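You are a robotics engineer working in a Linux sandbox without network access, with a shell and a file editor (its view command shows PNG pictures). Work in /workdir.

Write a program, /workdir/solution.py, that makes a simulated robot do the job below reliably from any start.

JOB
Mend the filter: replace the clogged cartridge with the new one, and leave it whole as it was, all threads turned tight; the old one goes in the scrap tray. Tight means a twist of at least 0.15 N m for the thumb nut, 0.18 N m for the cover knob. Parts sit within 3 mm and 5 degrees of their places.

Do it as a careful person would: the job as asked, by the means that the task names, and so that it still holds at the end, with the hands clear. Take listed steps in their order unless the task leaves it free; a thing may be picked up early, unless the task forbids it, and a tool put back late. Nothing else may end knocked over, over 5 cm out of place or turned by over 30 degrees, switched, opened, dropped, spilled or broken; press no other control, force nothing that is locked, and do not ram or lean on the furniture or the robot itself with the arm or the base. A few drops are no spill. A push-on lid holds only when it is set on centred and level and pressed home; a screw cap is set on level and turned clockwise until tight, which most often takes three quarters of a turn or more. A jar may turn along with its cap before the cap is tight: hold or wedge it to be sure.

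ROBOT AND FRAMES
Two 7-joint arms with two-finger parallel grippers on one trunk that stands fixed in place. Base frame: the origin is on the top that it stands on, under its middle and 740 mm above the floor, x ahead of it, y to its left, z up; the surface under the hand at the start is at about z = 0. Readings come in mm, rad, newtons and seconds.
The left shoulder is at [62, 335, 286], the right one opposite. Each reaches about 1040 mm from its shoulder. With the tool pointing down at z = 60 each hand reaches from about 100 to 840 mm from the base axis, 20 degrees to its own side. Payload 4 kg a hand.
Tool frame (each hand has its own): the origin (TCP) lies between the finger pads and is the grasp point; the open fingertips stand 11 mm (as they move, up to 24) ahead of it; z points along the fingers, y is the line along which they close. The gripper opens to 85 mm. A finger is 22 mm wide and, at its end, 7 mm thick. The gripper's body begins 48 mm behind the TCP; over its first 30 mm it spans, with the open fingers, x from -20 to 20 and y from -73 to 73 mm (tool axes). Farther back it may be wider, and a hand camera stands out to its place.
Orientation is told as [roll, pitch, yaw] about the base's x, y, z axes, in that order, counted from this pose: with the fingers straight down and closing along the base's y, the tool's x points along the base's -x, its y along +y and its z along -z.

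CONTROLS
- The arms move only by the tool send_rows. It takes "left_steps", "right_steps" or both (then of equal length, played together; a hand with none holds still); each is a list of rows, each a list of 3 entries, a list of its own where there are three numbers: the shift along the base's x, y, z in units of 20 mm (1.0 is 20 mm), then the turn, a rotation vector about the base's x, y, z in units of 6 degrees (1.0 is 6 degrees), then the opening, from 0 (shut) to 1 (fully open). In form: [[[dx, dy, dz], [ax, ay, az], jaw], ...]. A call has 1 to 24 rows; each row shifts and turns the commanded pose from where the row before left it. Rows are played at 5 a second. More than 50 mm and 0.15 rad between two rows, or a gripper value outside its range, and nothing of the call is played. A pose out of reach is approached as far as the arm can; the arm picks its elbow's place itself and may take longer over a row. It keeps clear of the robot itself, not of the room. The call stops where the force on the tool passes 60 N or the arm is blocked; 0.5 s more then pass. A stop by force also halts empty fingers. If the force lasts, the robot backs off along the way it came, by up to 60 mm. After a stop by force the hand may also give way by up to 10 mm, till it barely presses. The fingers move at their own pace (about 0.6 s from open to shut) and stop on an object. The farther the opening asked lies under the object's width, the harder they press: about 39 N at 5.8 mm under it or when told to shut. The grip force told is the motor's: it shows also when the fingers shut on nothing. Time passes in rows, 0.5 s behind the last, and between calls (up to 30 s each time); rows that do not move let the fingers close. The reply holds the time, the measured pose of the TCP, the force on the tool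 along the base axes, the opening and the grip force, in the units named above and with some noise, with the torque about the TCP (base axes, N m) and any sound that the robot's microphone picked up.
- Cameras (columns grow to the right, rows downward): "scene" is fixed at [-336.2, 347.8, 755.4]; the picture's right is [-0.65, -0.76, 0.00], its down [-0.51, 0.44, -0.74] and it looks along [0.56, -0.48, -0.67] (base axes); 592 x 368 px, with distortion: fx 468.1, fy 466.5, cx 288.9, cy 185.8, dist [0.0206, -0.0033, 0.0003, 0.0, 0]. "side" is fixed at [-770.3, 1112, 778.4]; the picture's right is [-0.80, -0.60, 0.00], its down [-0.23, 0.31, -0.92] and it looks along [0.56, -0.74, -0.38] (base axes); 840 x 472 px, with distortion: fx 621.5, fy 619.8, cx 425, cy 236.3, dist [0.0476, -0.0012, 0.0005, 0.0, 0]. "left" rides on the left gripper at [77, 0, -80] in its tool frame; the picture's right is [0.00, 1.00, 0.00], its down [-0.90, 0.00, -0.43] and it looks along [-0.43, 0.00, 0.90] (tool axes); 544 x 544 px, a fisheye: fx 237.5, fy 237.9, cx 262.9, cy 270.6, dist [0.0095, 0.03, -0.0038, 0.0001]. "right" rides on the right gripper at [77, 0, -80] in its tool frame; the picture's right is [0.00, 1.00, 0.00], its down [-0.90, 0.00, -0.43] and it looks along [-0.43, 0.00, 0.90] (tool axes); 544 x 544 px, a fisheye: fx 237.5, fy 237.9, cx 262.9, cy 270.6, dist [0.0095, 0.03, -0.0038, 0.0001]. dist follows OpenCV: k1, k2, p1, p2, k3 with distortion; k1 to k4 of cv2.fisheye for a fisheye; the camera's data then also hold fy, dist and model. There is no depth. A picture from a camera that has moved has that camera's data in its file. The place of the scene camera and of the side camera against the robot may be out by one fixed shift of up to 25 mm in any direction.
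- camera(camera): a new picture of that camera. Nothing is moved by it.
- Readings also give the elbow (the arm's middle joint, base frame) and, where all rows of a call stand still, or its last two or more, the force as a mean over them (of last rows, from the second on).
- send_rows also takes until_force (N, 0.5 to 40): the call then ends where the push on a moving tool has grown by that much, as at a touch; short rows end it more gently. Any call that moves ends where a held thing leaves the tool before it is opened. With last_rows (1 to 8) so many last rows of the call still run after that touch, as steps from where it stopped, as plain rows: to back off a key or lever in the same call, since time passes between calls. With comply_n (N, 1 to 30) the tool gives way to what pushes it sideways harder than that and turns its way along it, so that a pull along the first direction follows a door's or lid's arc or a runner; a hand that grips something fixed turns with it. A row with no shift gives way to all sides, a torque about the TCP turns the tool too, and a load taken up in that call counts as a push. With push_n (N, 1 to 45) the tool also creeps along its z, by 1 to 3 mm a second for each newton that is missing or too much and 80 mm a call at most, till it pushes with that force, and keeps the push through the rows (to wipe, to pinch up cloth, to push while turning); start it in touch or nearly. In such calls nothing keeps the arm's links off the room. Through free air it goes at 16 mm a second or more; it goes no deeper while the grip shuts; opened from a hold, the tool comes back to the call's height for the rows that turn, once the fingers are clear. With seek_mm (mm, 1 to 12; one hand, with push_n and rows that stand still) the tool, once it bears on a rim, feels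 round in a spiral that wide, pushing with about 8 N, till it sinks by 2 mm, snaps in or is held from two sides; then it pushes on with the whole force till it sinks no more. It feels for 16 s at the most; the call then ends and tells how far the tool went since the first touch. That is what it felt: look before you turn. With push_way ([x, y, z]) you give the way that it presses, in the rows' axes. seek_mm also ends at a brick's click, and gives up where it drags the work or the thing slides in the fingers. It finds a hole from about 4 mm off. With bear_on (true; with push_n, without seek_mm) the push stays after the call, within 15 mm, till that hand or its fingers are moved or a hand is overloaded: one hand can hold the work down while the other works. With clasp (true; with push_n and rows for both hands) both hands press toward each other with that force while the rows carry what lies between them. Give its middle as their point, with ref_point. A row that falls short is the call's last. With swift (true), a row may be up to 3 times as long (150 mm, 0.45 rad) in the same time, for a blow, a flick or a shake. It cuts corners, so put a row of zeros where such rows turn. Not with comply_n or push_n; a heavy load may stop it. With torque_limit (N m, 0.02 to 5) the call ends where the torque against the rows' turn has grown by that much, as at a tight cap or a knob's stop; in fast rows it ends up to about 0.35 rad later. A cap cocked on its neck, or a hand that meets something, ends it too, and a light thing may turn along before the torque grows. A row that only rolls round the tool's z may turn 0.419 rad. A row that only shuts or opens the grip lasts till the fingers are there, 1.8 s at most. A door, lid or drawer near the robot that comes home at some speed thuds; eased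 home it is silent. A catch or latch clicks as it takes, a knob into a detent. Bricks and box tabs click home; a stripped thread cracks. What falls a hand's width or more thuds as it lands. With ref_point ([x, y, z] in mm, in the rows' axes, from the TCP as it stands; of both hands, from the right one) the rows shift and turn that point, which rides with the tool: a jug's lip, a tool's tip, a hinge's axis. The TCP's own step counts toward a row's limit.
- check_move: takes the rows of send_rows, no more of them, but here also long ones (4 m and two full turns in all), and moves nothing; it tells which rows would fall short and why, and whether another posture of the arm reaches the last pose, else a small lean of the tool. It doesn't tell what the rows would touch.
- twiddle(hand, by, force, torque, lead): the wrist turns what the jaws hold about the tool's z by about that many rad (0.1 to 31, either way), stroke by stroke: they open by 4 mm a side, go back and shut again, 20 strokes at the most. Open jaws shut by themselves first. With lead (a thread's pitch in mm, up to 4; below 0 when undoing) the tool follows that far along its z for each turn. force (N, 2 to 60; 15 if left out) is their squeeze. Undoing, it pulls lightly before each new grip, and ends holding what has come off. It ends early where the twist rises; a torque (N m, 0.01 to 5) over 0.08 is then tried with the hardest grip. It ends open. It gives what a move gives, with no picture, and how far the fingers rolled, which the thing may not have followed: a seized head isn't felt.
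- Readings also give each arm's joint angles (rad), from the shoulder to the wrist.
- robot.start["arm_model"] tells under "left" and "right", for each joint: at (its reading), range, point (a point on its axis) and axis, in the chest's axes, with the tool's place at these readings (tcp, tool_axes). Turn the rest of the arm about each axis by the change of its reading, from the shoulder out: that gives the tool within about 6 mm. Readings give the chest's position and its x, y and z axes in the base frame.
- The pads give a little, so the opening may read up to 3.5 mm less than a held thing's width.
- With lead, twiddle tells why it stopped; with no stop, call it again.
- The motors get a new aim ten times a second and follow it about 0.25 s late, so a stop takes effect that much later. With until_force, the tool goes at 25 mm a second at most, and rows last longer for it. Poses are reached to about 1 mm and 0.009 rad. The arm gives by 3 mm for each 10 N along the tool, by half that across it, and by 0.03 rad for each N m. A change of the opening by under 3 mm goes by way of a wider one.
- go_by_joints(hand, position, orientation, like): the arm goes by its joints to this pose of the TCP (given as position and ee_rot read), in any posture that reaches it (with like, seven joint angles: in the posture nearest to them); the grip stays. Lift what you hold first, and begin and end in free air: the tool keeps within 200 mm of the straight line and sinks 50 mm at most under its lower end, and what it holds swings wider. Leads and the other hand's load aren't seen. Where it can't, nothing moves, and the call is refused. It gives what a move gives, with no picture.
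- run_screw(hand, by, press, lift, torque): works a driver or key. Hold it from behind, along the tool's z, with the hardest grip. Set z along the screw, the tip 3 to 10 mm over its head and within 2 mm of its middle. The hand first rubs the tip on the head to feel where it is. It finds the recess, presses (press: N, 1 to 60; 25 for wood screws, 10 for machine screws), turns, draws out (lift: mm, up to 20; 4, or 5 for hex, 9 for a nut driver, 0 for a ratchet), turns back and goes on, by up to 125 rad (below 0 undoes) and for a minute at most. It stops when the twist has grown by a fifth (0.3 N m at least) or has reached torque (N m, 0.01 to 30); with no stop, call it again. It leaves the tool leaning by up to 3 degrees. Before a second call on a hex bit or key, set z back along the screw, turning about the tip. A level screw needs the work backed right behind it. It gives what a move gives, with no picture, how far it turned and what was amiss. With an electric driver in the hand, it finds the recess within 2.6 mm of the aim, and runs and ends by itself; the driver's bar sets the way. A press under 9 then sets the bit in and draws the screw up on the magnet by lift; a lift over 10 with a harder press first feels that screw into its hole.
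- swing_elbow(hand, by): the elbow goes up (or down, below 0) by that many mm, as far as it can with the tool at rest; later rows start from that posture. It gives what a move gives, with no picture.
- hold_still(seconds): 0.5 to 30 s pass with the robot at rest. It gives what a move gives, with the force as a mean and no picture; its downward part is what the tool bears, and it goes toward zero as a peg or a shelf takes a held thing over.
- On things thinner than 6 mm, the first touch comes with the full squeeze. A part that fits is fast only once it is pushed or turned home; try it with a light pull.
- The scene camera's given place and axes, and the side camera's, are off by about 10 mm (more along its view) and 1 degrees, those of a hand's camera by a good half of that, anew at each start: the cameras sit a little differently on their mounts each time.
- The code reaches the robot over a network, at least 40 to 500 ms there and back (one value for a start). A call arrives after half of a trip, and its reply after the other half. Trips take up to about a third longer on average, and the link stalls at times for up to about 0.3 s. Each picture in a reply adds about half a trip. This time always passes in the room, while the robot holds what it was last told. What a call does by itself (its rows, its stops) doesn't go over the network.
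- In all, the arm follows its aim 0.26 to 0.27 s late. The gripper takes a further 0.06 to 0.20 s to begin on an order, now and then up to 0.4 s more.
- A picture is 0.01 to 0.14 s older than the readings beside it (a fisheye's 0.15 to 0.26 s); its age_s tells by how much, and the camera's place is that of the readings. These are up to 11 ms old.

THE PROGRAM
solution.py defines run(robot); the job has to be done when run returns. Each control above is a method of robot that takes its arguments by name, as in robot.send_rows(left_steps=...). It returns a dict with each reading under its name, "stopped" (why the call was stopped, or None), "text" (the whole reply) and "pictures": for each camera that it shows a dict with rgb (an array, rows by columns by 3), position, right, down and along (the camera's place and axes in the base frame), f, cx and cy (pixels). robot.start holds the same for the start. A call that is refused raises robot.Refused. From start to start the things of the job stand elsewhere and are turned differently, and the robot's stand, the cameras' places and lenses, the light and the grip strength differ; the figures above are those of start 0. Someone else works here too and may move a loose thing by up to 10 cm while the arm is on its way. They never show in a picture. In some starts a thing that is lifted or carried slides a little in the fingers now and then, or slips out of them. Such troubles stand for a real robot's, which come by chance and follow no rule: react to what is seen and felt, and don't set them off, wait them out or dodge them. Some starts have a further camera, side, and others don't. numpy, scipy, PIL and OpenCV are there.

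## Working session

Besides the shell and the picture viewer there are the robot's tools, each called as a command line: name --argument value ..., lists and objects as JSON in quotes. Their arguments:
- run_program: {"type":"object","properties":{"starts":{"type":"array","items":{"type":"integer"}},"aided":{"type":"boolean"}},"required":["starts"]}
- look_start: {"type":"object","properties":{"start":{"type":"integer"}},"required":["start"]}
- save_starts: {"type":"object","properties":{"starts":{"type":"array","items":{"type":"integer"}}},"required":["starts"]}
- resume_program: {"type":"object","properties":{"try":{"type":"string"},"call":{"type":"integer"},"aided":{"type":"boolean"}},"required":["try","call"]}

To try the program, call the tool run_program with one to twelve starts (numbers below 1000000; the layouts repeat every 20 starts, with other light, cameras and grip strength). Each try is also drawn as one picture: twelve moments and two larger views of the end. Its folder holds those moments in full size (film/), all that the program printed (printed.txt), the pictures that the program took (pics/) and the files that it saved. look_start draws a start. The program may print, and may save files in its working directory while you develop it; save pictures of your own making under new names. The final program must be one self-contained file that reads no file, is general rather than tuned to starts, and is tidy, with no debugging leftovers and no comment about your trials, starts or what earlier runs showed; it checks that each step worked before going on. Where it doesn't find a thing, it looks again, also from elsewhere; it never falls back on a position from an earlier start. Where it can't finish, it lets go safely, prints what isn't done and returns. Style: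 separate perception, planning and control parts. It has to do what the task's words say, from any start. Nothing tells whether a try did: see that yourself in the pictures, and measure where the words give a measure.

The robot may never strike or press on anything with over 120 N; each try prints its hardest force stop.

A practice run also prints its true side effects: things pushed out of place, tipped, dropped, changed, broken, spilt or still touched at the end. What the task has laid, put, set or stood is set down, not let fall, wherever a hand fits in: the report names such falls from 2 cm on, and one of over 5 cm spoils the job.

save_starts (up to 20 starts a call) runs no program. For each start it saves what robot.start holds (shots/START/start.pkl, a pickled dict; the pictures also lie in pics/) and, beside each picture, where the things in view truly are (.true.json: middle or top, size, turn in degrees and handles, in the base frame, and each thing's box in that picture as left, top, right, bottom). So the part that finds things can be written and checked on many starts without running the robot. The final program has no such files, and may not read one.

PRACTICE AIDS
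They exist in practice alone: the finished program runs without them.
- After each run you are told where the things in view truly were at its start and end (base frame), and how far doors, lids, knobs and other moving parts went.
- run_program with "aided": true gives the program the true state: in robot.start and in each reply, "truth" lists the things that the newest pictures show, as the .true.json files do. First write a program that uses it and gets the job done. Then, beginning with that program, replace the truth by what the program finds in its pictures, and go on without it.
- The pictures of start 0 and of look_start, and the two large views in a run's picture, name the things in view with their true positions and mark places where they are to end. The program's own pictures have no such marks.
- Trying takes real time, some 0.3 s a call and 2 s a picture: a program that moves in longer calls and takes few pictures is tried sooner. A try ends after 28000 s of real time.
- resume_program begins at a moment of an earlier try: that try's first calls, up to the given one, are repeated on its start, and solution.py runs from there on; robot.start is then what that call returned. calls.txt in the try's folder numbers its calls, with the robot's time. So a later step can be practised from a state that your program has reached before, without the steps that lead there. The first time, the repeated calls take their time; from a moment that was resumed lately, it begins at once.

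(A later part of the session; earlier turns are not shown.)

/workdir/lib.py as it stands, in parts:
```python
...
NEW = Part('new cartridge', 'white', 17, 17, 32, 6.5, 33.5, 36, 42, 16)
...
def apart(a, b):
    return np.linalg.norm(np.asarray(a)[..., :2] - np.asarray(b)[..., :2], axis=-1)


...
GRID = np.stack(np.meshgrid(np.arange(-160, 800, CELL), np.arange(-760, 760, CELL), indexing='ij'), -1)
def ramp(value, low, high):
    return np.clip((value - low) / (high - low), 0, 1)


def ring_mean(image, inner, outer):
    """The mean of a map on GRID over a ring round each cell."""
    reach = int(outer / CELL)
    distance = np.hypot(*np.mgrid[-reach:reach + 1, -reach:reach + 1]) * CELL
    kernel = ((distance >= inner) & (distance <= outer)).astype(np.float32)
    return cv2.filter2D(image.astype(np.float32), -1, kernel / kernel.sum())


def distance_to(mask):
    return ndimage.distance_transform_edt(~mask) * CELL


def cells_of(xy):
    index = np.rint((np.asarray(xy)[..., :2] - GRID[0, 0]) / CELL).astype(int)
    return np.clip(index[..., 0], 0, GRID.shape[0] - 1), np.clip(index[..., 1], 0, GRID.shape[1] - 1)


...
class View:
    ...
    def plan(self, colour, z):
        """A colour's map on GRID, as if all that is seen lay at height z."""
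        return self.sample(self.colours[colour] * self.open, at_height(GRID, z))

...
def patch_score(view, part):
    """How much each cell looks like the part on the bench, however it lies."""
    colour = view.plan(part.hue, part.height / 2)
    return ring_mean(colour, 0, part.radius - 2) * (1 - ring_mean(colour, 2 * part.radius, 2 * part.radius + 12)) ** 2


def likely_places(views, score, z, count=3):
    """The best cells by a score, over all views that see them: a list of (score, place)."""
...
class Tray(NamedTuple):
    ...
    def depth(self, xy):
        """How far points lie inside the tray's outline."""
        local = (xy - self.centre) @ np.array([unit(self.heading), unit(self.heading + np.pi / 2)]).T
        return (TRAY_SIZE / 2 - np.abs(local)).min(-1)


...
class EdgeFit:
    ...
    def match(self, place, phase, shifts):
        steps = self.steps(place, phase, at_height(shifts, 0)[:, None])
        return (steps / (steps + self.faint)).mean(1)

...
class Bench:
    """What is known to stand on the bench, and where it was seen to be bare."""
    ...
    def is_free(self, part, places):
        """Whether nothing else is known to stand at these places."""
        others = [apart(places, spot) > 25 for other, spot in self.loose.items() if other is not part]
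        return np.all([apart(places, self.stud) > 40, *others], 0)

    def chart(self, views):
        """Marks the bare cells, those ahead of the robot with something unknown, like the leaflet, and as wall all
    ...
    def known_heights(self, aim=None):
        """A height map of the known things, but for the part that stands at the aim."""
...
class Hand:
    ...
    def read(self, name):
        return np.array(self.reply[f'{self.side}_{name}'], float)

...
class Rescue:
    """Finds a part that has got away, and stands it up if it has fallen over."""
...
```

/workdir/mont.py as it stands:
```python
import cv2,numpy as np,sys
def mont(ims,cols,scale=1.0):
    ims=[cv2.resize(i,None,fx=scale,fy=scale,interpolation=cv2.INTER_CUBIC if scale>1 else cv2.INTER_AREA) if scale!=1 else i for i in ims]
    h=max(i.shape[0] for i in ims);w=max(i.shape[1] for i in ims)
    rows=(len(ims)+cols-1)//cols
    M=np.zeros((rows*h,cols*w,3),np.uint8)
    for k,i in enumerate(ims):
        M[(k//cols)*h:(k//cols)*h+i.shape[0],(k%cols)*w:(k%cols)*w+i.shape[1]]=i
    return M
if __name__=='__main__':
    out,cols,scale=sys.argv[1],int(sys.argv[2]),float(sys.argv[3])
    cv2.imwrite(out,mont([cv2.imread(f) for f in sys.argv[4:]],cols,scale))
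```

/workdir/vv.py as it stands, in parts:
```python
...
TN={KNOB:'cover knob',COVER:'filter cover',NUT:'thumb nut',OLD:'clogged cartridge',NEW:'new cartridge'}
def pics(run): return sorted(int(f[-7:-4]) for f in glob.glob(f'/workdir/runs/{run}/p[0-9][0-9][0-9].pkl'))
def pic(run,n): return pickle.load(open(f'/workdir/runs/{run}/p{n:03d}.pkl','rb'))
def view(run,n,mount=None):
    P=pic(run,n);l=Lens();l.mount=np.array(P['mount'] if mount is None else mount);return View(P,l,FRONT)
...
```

View /workdir/v/a.png

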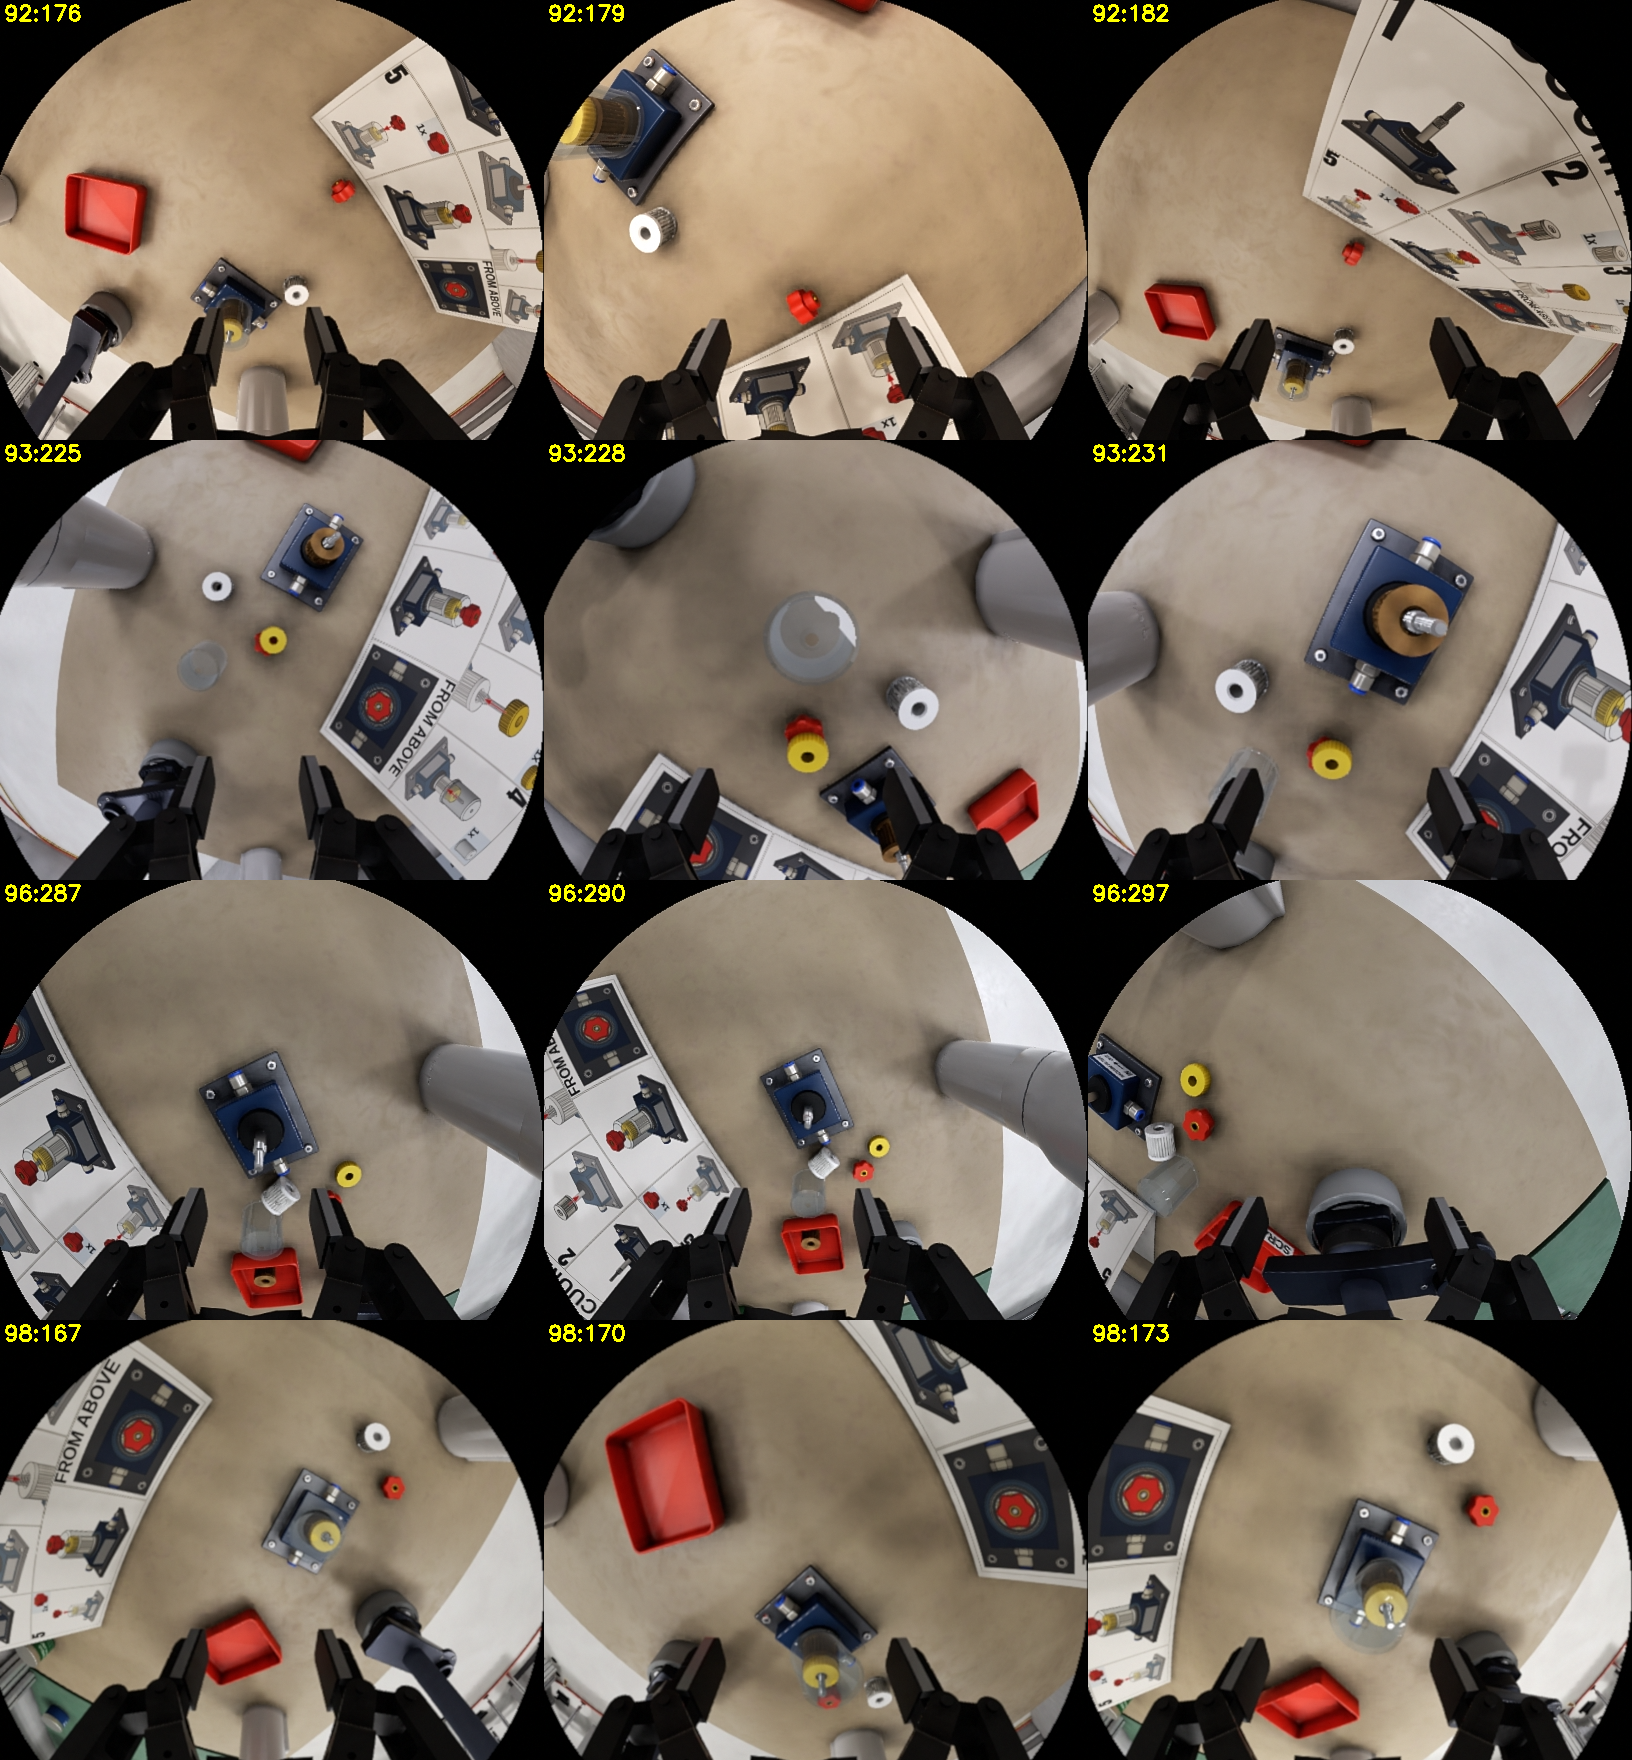

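```bash
cd /workdir && for f in runs/0{19,21,22,27}_*/log.txt; do if grep -q "TROUBLE" $f; then echo "== $f"; grep -B2 "TROUBLE" $f | grep -v "^--" | grep -v "^# \(pick\|fetch\)" | head -6 | cut -c1-100,170-330; fi; done; ls runs | cut -c1-3 | uniq -c | tail -14 | tr '\n' ' '
```

```text
== runs/021_start52/log.txt
  270 t492 L feel<is_caught 24 until_force=4 p 191.0,-170.3,108.7 r 0.001,0.001,1.829 F -0.4,-0.8,0.
  271 t496 L feel<is_caught 19 until_force=4 p 190.7,-170.0,71.9 r 0.001,0.003,1.829 F 0.1,-0.3,-0.4
# !!! TROUBLE the new cartridge does not come to bear on the filter
  421 t804 L feel<is_caught 6 until_force=6 p 189.4,-170.0,95.6 r -0.002,0.014,1.825 F -0.7,-0.7,1.74 (left hand): the force on the tool changed by as much as w 
  422 t809 L feel<slide_on 21 until_force=10 p 189.6,-170.4,175.4 r -0.002,0.014,1.825 F 0.5,0.0,-0.
# !!! TROUBLE the cover does not go over the stud
== runs/021_start55/log.txt
  293 t584 R feel<is_caught 24 until_force=4 p 297.3,240.3,108.8 r -0.002,0.002,-1.967 F 0.2,-0.3,-0
  294 t588 R feel<is_caught 19 until_force=4 p 296.9,240.3,74.0 r -0.002,0.002,-1.967 F -0.9,-0.1,0.
# !!! TROUBLE the new cartridge does not come to bear on the filter
  322 t642 R feel<is_caught 24 until_force=4 p 295.9,239.5,108.8 r 0.003,-0.002,-1.967 F -0.4,0.1,-0
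  323 t647 R feel<is_caught 19 until_force=4 p 295.9,239.4,74.5 r 0.002,0.000,-1.967 F 0.2,0.2,1.4 T
# !!! TROUBLE the new cartridge does not come to bear on the filter
== runs/021_start58/log.txt
  127 t219 L move<go 1 p 190.5,-70.2,164.7 r -0.003,0.006,2.088 F 0.0,-0.8,0.1 Tz -0.02 w 29.2 q 1.0
  128 t220 L move<go 5 p 269.5,-176.5,165.6 r -0.002,-0.001,1.963 F 0.1,-0.6,-0.4 Tz 0.01 w 0.0 q 1.
# !!! TROUBLE the cover knob was lost
  187 PIC left W178,-211,16 C267,-175,120 N190,-70,80/y-90 K386,-28,14/t55/y28 O190,-70,58 T198,160,
  188 t302 L feel<lower 19 until_force=4.0 p 268.5,-176.0,100.2 r 0.002,0.000,1.962 F 0.4,0.3,-0.4 T(left hand): the held thing left the tool; the commanded  
# !!! TROUBLE the cover was lost
== runs/022_start59/log.txt
  409 t904 R feel<slide_on 4 until_force=10 p 300.6,241.3,152.8 r 0.005,-0.013,0.120 F 0.5,-0.4,-0.6
  410 t905 R move<slide_on 3 p 297.4,240.9,152.7 r 0.002,-0.001,0.129 F -0.2,0.4,-0.4 Tz -0.03 w 29.
# !!! TROUBLE the cover knob does not go over the stud
  476 t1026 R feel<lower 17 until_force=4.0 p 191.9,63.1,40.7 r -0.004,-0.002,-1.897 F 0.1,-0.3,0.7 6 (right hand): the force on the tool changed by as much as  
  477 t1028 R move<lower 1 p 191.6,63.0,48.8 r -0.004,-0.002,-1.897 F -0.1,-1.0,0.5 Tz 0.01 w 29.2 q
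# !!! TROUBLE there is no free spot for the cover knob
== runs/027_start80/log.txt
# put_down left 
  140 t266 L move<go 18 p 320.6,-74.5,54.6 r 0.002,0.005,2.140 F -0.6,-1.9,10.2 Tz 0.02 w 0.0 q 1.3,
# !!! TROUBLE the cover knob was lost
== runs/027_start88/log.txt
# plan_strokes cover knob None {'screwing_on': True}
  417 t752 R move<go 24 p 276.9,98.8,47.6 r 0.002,0.000,-0.871 F 0.1,0.0,-0.3 Tz 0.0 w 0.0 q 0.6,0.9 thing left the tool; the commanded 
# !!! TROUBLE the cover knob was lost
== runs/027_start91/log.txt
# !!! TROUBLE the cover knob is out of reach
# !!! TROUBLE the cover knob is out of reach
# !!! TROUBLE the cover knob is out of reach
# !!! TROUBLE the cover knob is out of reach
# !!! TROUBLE the cover knob is out of reach
# !!! TROUBLE the cover knob is out of reach
     10 015       2 016       1 017       1 018       6 019       1 020      12 021       8 022       4 023       8 024       3 025      10 026      12 027      12 028 
```

```bash
cd /workdir && python3 lv.py 027_start80 128 215 a | cut -c1-170 | head -120
```

```text
128 t238 L regrip<unscrew 2 p 189.2,-69.7,130.6 y-0.002 F 0.1,1.0,0.1 Tz -0.04 w 45.3
129 t239 L set_jaws<grip 1 p 189.2,-70.1,130.7 y-0.002 F -0.1,0.2,0.2 Tz -0.02 w 29.8
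130 t243 L roll<unscrew 12 tl=1.0 p 190.1,-69.4,131.4 y-2.087 F 2.9,1.9,-0.3 Tz -0.03 w 29.8
131 t245 L feel<is_held_back 6 uf=6 p 190.1,-69.4,131.4 y-2.082 F 2.0,1.3,0.2 Tz 0.03 w 29.8 STOP4 force on
132 t246 L set_jaws<release 1 p 189.3,-70.1,131.3 y-2.089 F 0.3,0.3,-0.2 Tz -0.05 w 45.6
133 t251 L roll<regrip 12 p 189.6,-70.2,131.0 y-0.003 F 0.1,0.1,0.5 Tz 0.03 w 45.6
134 t252 L regrip<unscrew 2 p 189.4,-70.1,131.2 y0.000 F -0.1,0.2,0.2 Tz 0.02 w 45.6
135 t253 L set_jaws<grip 1 p 189.4,-70.1,131.2 y-0.002 F 0.3,0.2,0.3 Tz 0.01 w 29.8
136 t257 L roll<unscrew 12 tl=1.0 p 189.9,-69.8,131.8 y-2.087 F 2.6,1.9,-0.3 Tz -0.03 w 29.8
137 t260 L feel<is_held_back 6 uf=6 p 189.5,-69.8,139.6 y-2.096 F 0.0,0.4,-0.5 Tz 0.01 w 29.8
138 t261 L feel<take_off 5 uf=10 p 189.5,-70.8,154.4 y-2.096 F -0.5,0.0,-0.1 Tz 0.02 w 29.8
# put_down left
140 t266 L move<go 18 p 320.6,-74.5,54.6 y2.140 F -0.6,-1.9,10.2 Tz 0.02 w 0.0
# !!! TROUBLE the KNOB was lost
# recover the KNOB was lost
141 t268 L set_jaws<release 1 p 320.8,-74.5,54.5 y2.138 F -0.1,-0.2,0.4 Tz 0.0 w 46.0
142 t274 L feel<back_off 24 uf=10 p 320.0,-72.1,140.2 y2.147 F -1.1,-0.3,0.6 Tz -0.03 w 46.0
143 t276 L feel<back_off 9 uf=10 p 320.0,-71.9,174.7 y2.147 F -0.3,0.6,-0.9 Tz -0.01 w 46.0
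# find KNOB [320.6 -74.5] False
# do [320.6 -74.5] False
145 t278 L move<go 4 p 320.7,-71.6,233.5 y2.147 F 0.0,0.0,0.5 Tz -0.01 w 46.0
146 PIC left
# examine [328. -56.]
148 t284 L move<go 17 p 350.7,-21.4,110.7 y-2.119 F -0.4,0.1,0.3 Tz -0.03 w 84.8
149 PIC left
151 t289 L move<go 17 p 350.2,-86.7,109.8 y2.180 F 0.1,0.1,0.0 Tz 0.01 w 84.8
152 PIC left
154 t291 L move<go 2 p 350.3,-85.5,155.8 y2.182 F 1.2,-0.3,-0.4 Tz 0.0 w 84.8
155 t295 L move<go 17 p 289.2,-64.1,110.2 y0.204 F 0.2,0.1,0.0 Tz -0.02 w 84.8
156 PIC left
# examine -> Posture(centre=array([322.5, -51.5,  16.2]), way=np.float64(0.4254240051736178), lean=1.5707963267948966, match=0.7661677104021573)
# stand_up Posture(centre=array([322.5, -51.5,  16.2]), way=np.float64(0.4254240051736178), lean=1.5707963267948966, match=0.7661677104021573)
158 t316 L move<go 24 p 319.7,-49.9,91.4 y-2.839 F 0.1,0.3,-0.4 Tz -0.01 w 53.7
159 t318 L move<go 3 p 321.4,-49.1,91.9 y-2.707 F -0.1,0.1,-0.0 Tz -0.04 w 53.7
160 t319 L move<close_on 1 p 322.4,-48.7,66.5 y-2.707 F -0.4,-0.2,0.2 Tz 0.02 w 53.7
161 t322 L feel<close_on 13 uf=4.0 p 321.6,-48.9,21.3 y-2.707 F -0.9,0.1,-0.1 Tz -0.01 w 53.7
162 t323 L true_up<close_on 2 p 322.6,-50.8,26.1 y-2.715 F -0.1,-0.2,-0.4 Tz -0.01 w 53.7
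163 t324 L true_up<close_on 2 p 321.3,-51.4,27.3 y-2.715 F -0.4,0.6,0.7 Tz -0.01 w 53.7
164 t326 L set_jaws<grip 1 p 321.3,-51.2,27.2 y-2.715 F -0.1,0.1,0.1 Tz -0.02 w 34.9
# carry_into_the_open left Posture(centre=array([322.5, -51.5,  16.2]), way=np.float64(0.4254240051736178), lean=1.5707963267948966, match=0.7661677104021573)
165 t327 L move<carry_into_the_open 2 p 321.6,-51.0,72.5 y-2.717 F 0.5,-0.5,-0.6 Tz 0.02 w 34.9
167 t330 L move<go 8 p 319.7,-72.4,78.6 y-1.894 F -0.4,-0.1,-0.1 Tz 0.03 w 34.9
# turn_over left [320. -72.] [ 0. -0. 12.] 1.5707963267948966
168 t332 L move<turn_over 3 p 319.9,-71.4,54.2 y-1.883 F 0.3,-0.3,-0.5 Tz 0.01 w 34.9
169 t336 L feel<turn_over 20 uf=4.0 p 319.4,-71.5,27.0 y-1.885 F -0.7,-0.1,-0.2 Tz -0.01 w 34.9 STOP17 force on
170 t337 L set_jaws<release 1 p 319.4,-71.5,26.9 y-1.885 F 0.2,-0.2,-0.1 Tz -0.02 w 41.3
171 t338 L move<turn_over 1 p 319.2,-71.5,31.7 y-1.885 F 0.8,0.1,0.2 Tz 0.0 w 41.3
172 t341 L move<turn_over 7 p 321.7,-66.0,27.3 y-1.887 F -0.1,-0.6,0.4 Tz -0.04 w 41.3
173 t342 L set_jaws<grip 1 p 321.6,-66.0,27.3 y-1.887 F 0.0,0.0,0.2 Tz 0.01 w 34.6
174 t343 L move<turn_over 1 p 321.2,-66.0,56.0 y-1.887 F -0.1,0.2,0.0 Tz 0.0 w 34.6
175 t347 L move<turn_over 14 p 315.1,-82.2,44.7 y-1.881 F -0.4,-0.4,0.1 Tz -0.01 w 34.6
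176 t350 L feel<turn_over 20 uf=4.0 p 316.0,-82.9,22.9 y-1.888 F 0.6,0.7,1.6 Tz 0.0 w 34.6 STOP14 force on
177 t352 L set_jaws<release 1 p 316.0,-82.9,22.8 y-1.888 F -0.1,0.2,0.2 Tz 0.02 w 41.5
178 t353 L move<turn_over 2 p 305.0,-116.9,49.4 y-1.887 F 0.9,0.3,0.0 Tz 0.0 w 41.5
179 t355 L move<turn_over 7 p 319.4,-71.5,123.3 y-1.887 F 0.1,-0.3,0.2 Tz -0.03 w 41.5
# carry_into_the_open -> True
# stand_up -> True
181 t361 L move<go 24 p 319.5,-72.0,240.1 y2.148 F -0.0,0.5,0.8 Tz -0.01 w 41.5
182 PIC left
# examine [320. -76.]
184 t366 L move<go 17 p 344.2,-43.7,117.9 y-2.161 F -0.1,-0.0,0.1 Tz -0.01 w 85.2
185 PIC left
187 t372 L move<go 17 p 341.0,-109.2,116.8 y2.141 F -0.0,-0.1,-0.0 Tz 0.0 w 85.2
188 PIC left
190 t377 L move<go 17 p 279.3,-84.8,116.5 y0.162 F -0.3,0.0,-0.1 Tz 0.02 w 85.2
191 PIC left
# examine -> Posture(centre=array([315.5, -70. ,  11. ]), way=np.float64(0.0), lean=0, match=0.8612145671828203)
# do -> True
# find -> True
# take_off cover
193 t383 L move<go 15 p 188.7,-69.5,180.9 y1.890 F 0.0,0.2,0.6 Tz 0.0 w 75.3
194 PIC left
fit cover foot 36.0 at 190.0,-70.6 d 0.5,-0.5 ph 60 e 0.78 c 0.50
195 t384 L move<close_on 1 p 189.2,-69.5,136.9 y1.890 F 0.3,0.8,-0.5 Tz -0.02 w 75.3
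196 t388 L feel<close_on 13 uf=4.0 p 188.0,-69.4,92.3 y1.890 F 0.2,0.6,-0.2 Tz 0.02 w 75.3
197 t389 L true_up<close_on 2 p 189.3,-69.9,91.9 y1.881 F 0.4,-0.3,0.9 Tz 0.0 w 75.3
198 t390 L set_jaws<grip 1 p 189.3,-69.9,91.9 y1.881 F -0.1,-0.1,0.1 Tz 0.0 w 51.9
199 t396 L feel<take_off 24 uf=10 p 189.5,-70.6,180.2 y1.881 F 0.0,0.0,-1.2 Tz -0.02 w 51.9
# put_down left
201 t400 L move<go 9 p 292.1,-152.6,75.1 y2.016 F 0.1,-0.3,-0.5 Tz 0.01 w 51.9
202 t403 L feel<lower 24 uf=4.0 p 292.1,-152.2,56.1 y2.016 F 0.5,0.4,0.6 Tz -0.02 w 51.9 STOP13 force on
203 t404 L set_jaws<release 1 p 292.1,-152.3,56.0 y2.016 F 0.2,0.2,0.2 Tz 0.0 w 67.2
204 t406 L move<lower 4 p 292.3,-152.3,125.5 y2.016 F -0.1,0.2,0.4 Tz 0.0 w 67.2
205 PIC left
fit cover foot 0.0 at 291.6,-152.7 d -0.4,-0.7 ph 60 e 0.63 c 1.00
# take_off NUT
207 t409 L move<go 4 p 189.1,-70.4,155.8 y1.888 F 0.3,-0.2,0.0 Tz -0.01 w 56.1
208 t410 L move<go 3 p 189.8,-70.8,150.4 y1.888 F 0.1,-0.2,-0.1 Tz -0.03 w 56.1
209 PIC left
fit NUT foot 74.0 at 189.9,-70.5 d 0.4,-0.4 ph 60 e 0.74 c 0.88
# plan_strokes NUT -5.229055351248142e-16 {'screwing_on': False}
211 t412 L move<go 1 p 189.6,-70.4,155.4 y1.888 F -0.1,0.2,-0.8 Tz 0.02 w 56.1
212 t416 L move<go 15 p 190.0,-70.0,153.9 y-0.213 F 0.7,0.8,0.3 Tz 0.0 w 56.1
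213 t417 L move<go 3 p 189.7,-70.2,150.1 y-0.211 F -0.2,0.1,0.1 Tz 0.0 w 56.1
# plan_strokes -> (np.float64(-3.352033156025743), np.float64(0.8367570487606475))
214 t418 L move<close_on 1 p 189.2,-69.8,144.4 y-0.211 F -0.1,0.4,0.1 Tz 0.01 w 56.1
215 t422 L feel<close_on 13 uf=4.0 p 189.4,-70.2,98.9 y-0.211 F -0.3,-0.4,0.2 Tz -0.01 w 56.1
```

```bash
cd /workdir && cat > t23.py <<'E'
"""rank of the true place among the first guesses, for every Rescue.do in aided runs"""
import re,sys,glob,pickle,numpy as np,cv2,importlib
from vv import *
import lib as S
NAME={p.name:p for p in TN}
def cases():
    for f in sorted(glob.glob('runs/02[468]_*/log.txt')):
        run=f.split('/')[1];L=open(f).read().split('\n');part=None
        for i,l in enumerate(L):
            m=re.match(r'# find (.*?) \[(.*?)\]',l)
            if m: part=NAME[m.group(1)];place=np.array(m.group(2).split(),float)
            if l.startswith('# do [') and part:
                n=next((int(x.split()[0]) for x in L[i:] if ' PIC ' in x),None)
                if n and pic(run,n)['truth']: yield run,n,part,place
def bench(run,n,part):
    ps=pics(run);V=[view(run,k) for k in ps[:2]];T={}
    for k in ps:
        if k>n:break
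        for t in pic(run,k)['truth'] or []:T[t['name']]=t
    b=S.Bench([np.array([62,331.]),np.array([62,-331.])]);T0={t['name']:t for k in ps[:2] for t in pic(run,k)['truth']}
    b.stud=np.array(T0['cover knob']['centre'][:2]);b.tray=S.Tray(np.array(T['vac scrap']['top'][:2]),np.radians(T['vac scrap']['yaw']))
    b.loose={NEW:np.array(T0['new cartridge']['centre'][:2])};b.chart(V);b.loose={};b.stack={}
    for p,name in TN.items():
        c=np.array(T[name]['centre'])
        if p is part:continue
        if apart(c,b.stud)<5:b.stack[p]=p.seat
        elif b.tray.depth(c[:2])<0:b.loose[p]=c[:2]
    return b,T[TN[part]]
if __name__=='__main__':
    out=[]
    for run,n,part,place in cases():
        b,t=bench(run,n,part);out.append((run,n,part.name,place,t,{k:v for k,v in b.__dict__.items()}))
    pickle.dump(out,open('v/t23.pkl','wb'));print(len(out))
E
OMP_NUM_THREADS=1 python3 t23.py; grep -h "examine -> " runs/02[468]_*/log.txt | wc -l;  for f in runs/02[468]_*/log.txt; do awk '/^# find [a-z]/{p=$3$4} /^# examine -> /{match($0,/lean=[0-9.]*/);l=substr($0,RSTART+5,3);match($0,/match=[0-9.]*/);print p,l,substr($0,RSTART+6,4)}' $f; done | sed 's/\[[^ ]*//' | sort | awk '{k=$1" "$2; a[k]=a[k]" "$3} END{for(k in a)print k,a[k]}' | sort
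```

```text
71
107
cloggedcartridge 0,  0.74 0.78
cover 0,  0.65 0.70 0.72 0.72 0.74 0.76 0.76 0.77 0.77 0.80 0.80 0.80 0.82 0.84
cover 1.5  0.41 0.68 0.68 0.69 0.78 0.80 0.82
cover 3.1  0.49 0.64 0.66 0.73 0.75 0.79 0.81
coverknob 0,  0.75 0.81 0.81 0.82 0.82 0.83 0.83 0.83 0.83 0.84 0.84 0.85 0.85 0.85 0.85 0.85 0.85 0.87
coverknob 0.9  0.75 0.85
coverknob 1.5  0.69 0.75 0.79 0.81 0.83
coverknob 3.1  0.55 0.77 0.81 0.81 0.82 0.83 0.84 0.84
newcartridge 0,  0.63 0.70 0.77 0.77 0.79 0.80 0.82
newcartridge 1.5  0.42 0.62 0.70 0.72 0.76 0.78 0.79 0.82
thumbnut 0,  0.78 0.83 0.84 0.86 0.87 0.87 0.87 0.87 0.88 0.89 0.89 0.89 0.89 0.90 0.90 0.90 0.90 0.90 0.90 0.90 0.90 0.90 0.91 0.91 0.92
thumbnut 1.5  0.44 0.81 0.84 0.88
```

```bash
cd /workdir && cat > t24.py <<'E'
from t23 import *
def hidden(b,cam,z0):
    H=b.known_heights();out=np.zeros(H.shape,bool)
    for z in np.arange(2,min(cam[2]-40,330),12):
        out|=H[cells_of(cam[:2]+(GRID-cam[:2])*(cam[2]-z)/(cam[2]-z0))]>z
    return out
def s_old(b,v,part): return patch_score(v,part)
def s_new(b,v,part):
    h=hidden(b,v.position,part.height/2);c=v.plan(part.hue,part.height/2)
    c2=c*~h
    return ring_mean(c2 if part.hue=='grey' else c,0,part.radius-2)*(1-ring_mean(c2,2*part.radius,2*part.radius+12))**2
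def s_new2(b,v,part):
    h=hidden(b,v.position,part.height/2);c=v.plan(part.hue,part.height/2)
    return ring_mean(c*(1-.7*h),0,part.radius-2)*(1-ring_mean(c*~h,2*part.radius,2*part.radius+12))**2
if __name__=='__main__':
  for run,n,name,place,t,d in pickle.load(open('v/t23.pkl','rb')):
    part=NAME[name];b=S.Bench([]);b.__dict__.update(d);v=view(run,n)
    likely=(b.is_free(part,GRID)&(distance_to(~b.strange)<25)&(b.tray.depth(GRID)<0))*(1-.5*ramp(apart(GRID,place),50,300))
    row=[]
    for f in (s_old,s_new,s_new2):
        G=likely_places([v],lambda v:f(b,v,part)*likely,part.height/2)
        row.append(' '.join('%s%.2f'%('*' if apart(g,t['centre'])<24 else '',s) for s,g in G))
    if part.hue=='grey' or not all(r.startswith('*') for r in row):print(run[1:3],run[9:],n,name[-7:],'t%d z%d'%(t['tilt'],t['centre'][2]),' | '.join(row))
E
OMP_NUM_THREADS=1 python3 t24.py
```

```text
24 65 280 rtridge t90 z17 *0.77 0.35 0.24 | *0.77 0.35 0.24 | *0.77 0.35 0.24
24 65 303 rtridge t0 z16 *0.62 0.36 0.31 | *0.62 0.36 0.23 | *0.62 0.36 0.23
24 67 427 cover t90 z26 *0.77 0.40 0.27 | *0.77 0.24 0.23 | *0.77 0.29 0.24
24 69 300 rtridge t90 z17 *0.77 0.42 0.34 | *0.77 0.29 0.22 | *0.77 0.29 0.22
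24 69 359 rtridge t0 z16 *0.70 0.40 0.31 | *0.70 0.22 0.20 | *0.70 0.22 0.20
24 69 524 cover t180 z31 *0.45 0.30 0.25 | *0.45 0.30 0.25 | *0.45 0.30 0.25
24 71 409 cover t90 z26 *0.77 0.29 0.24 | *0.77 0.23 0.21 | *0.77 0.23 0.21
26 63 387 cover t90 z26 *0.77 0.43 0.33 | *0.77 0.29 0.23 | *0.77 0.29 0.23
26 65 284 rtridge t90 z17 *0.77 0.39 0.38 | *0.77 0.25 0.22 | *0.77 0.27 0.25
26 67 437 cover t90 z26 *0.77 0.36 0.30 | *0.77 0.25 0.22 | *0.77 0.25 0.23
26 69 285 rtridge t90 z16 *0.64 0.43 0.43 | *0.64 0.34 0.24 | *0.64 0.34 0.27
26 69 467 cover t180 z31 *0.54 0.35 0.33 | *0.54 0.33 0.24 | *0.54 0.33 0.26
26 69 557 cover t0 z31 *0.75 0.49 0.26 | *0.75 0.25 0.23 | *0.75 0.34 0.25
26 69 602 cover t0 z31 *0.75 0.49 0.26 | *0.75 0.25 0.23 | *0.75 0.34 0.25
26 73 306 rtridge t90 z16 0.36 0.31 0.28 | 0.31 0.22 0.21 | 0.31 0.22 0.21
26 75 409 cover t90 z26 *0.77 0.37 0.35 | *0.77 0.29 0.22 | *0.77 0.29 0.22
28 103 153 cover t180 z31 0.42 0.41 *0.25 | 0.26 *0.25 0.23 | 0.26 *0.25 0.25
28 103 235 cover t90 z26 *0.62 0.41 0.29 | *0.62 0.31 0.27 | *0.62 0.31 0.27
28 103 515 cover t0 z31 *0.61 0.54 0.29 | *0.73 0.44 0.25 | *0.73 0.44 0.25
28 95 294 rtridge t0 z16 *0.77 0.37 0.30 | *0.77 0.28 0.24 | *0.77 0.28 0.24
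28 96 290 rtridge t90 z17 0.30 0.29 *0.28 | *0.69 0.21 0.20 | *0.69 0.24 0.23
28 97 280 rtridge t90 z17 *0.70 0.34 0.29 | *0.74 0.27 0.25 | *0.74 0.27 0.26
28 97 315 rtridge t90 z17 0.28 0.27 *0.24 | 0.32 *0.24 0.23 | 0.34 0.28 *0.24
28 98 167 cover t22 z80 0.46 0.45 0.27 | 0.24 0.22 0.16 | 0.24 0.23 0.22
```

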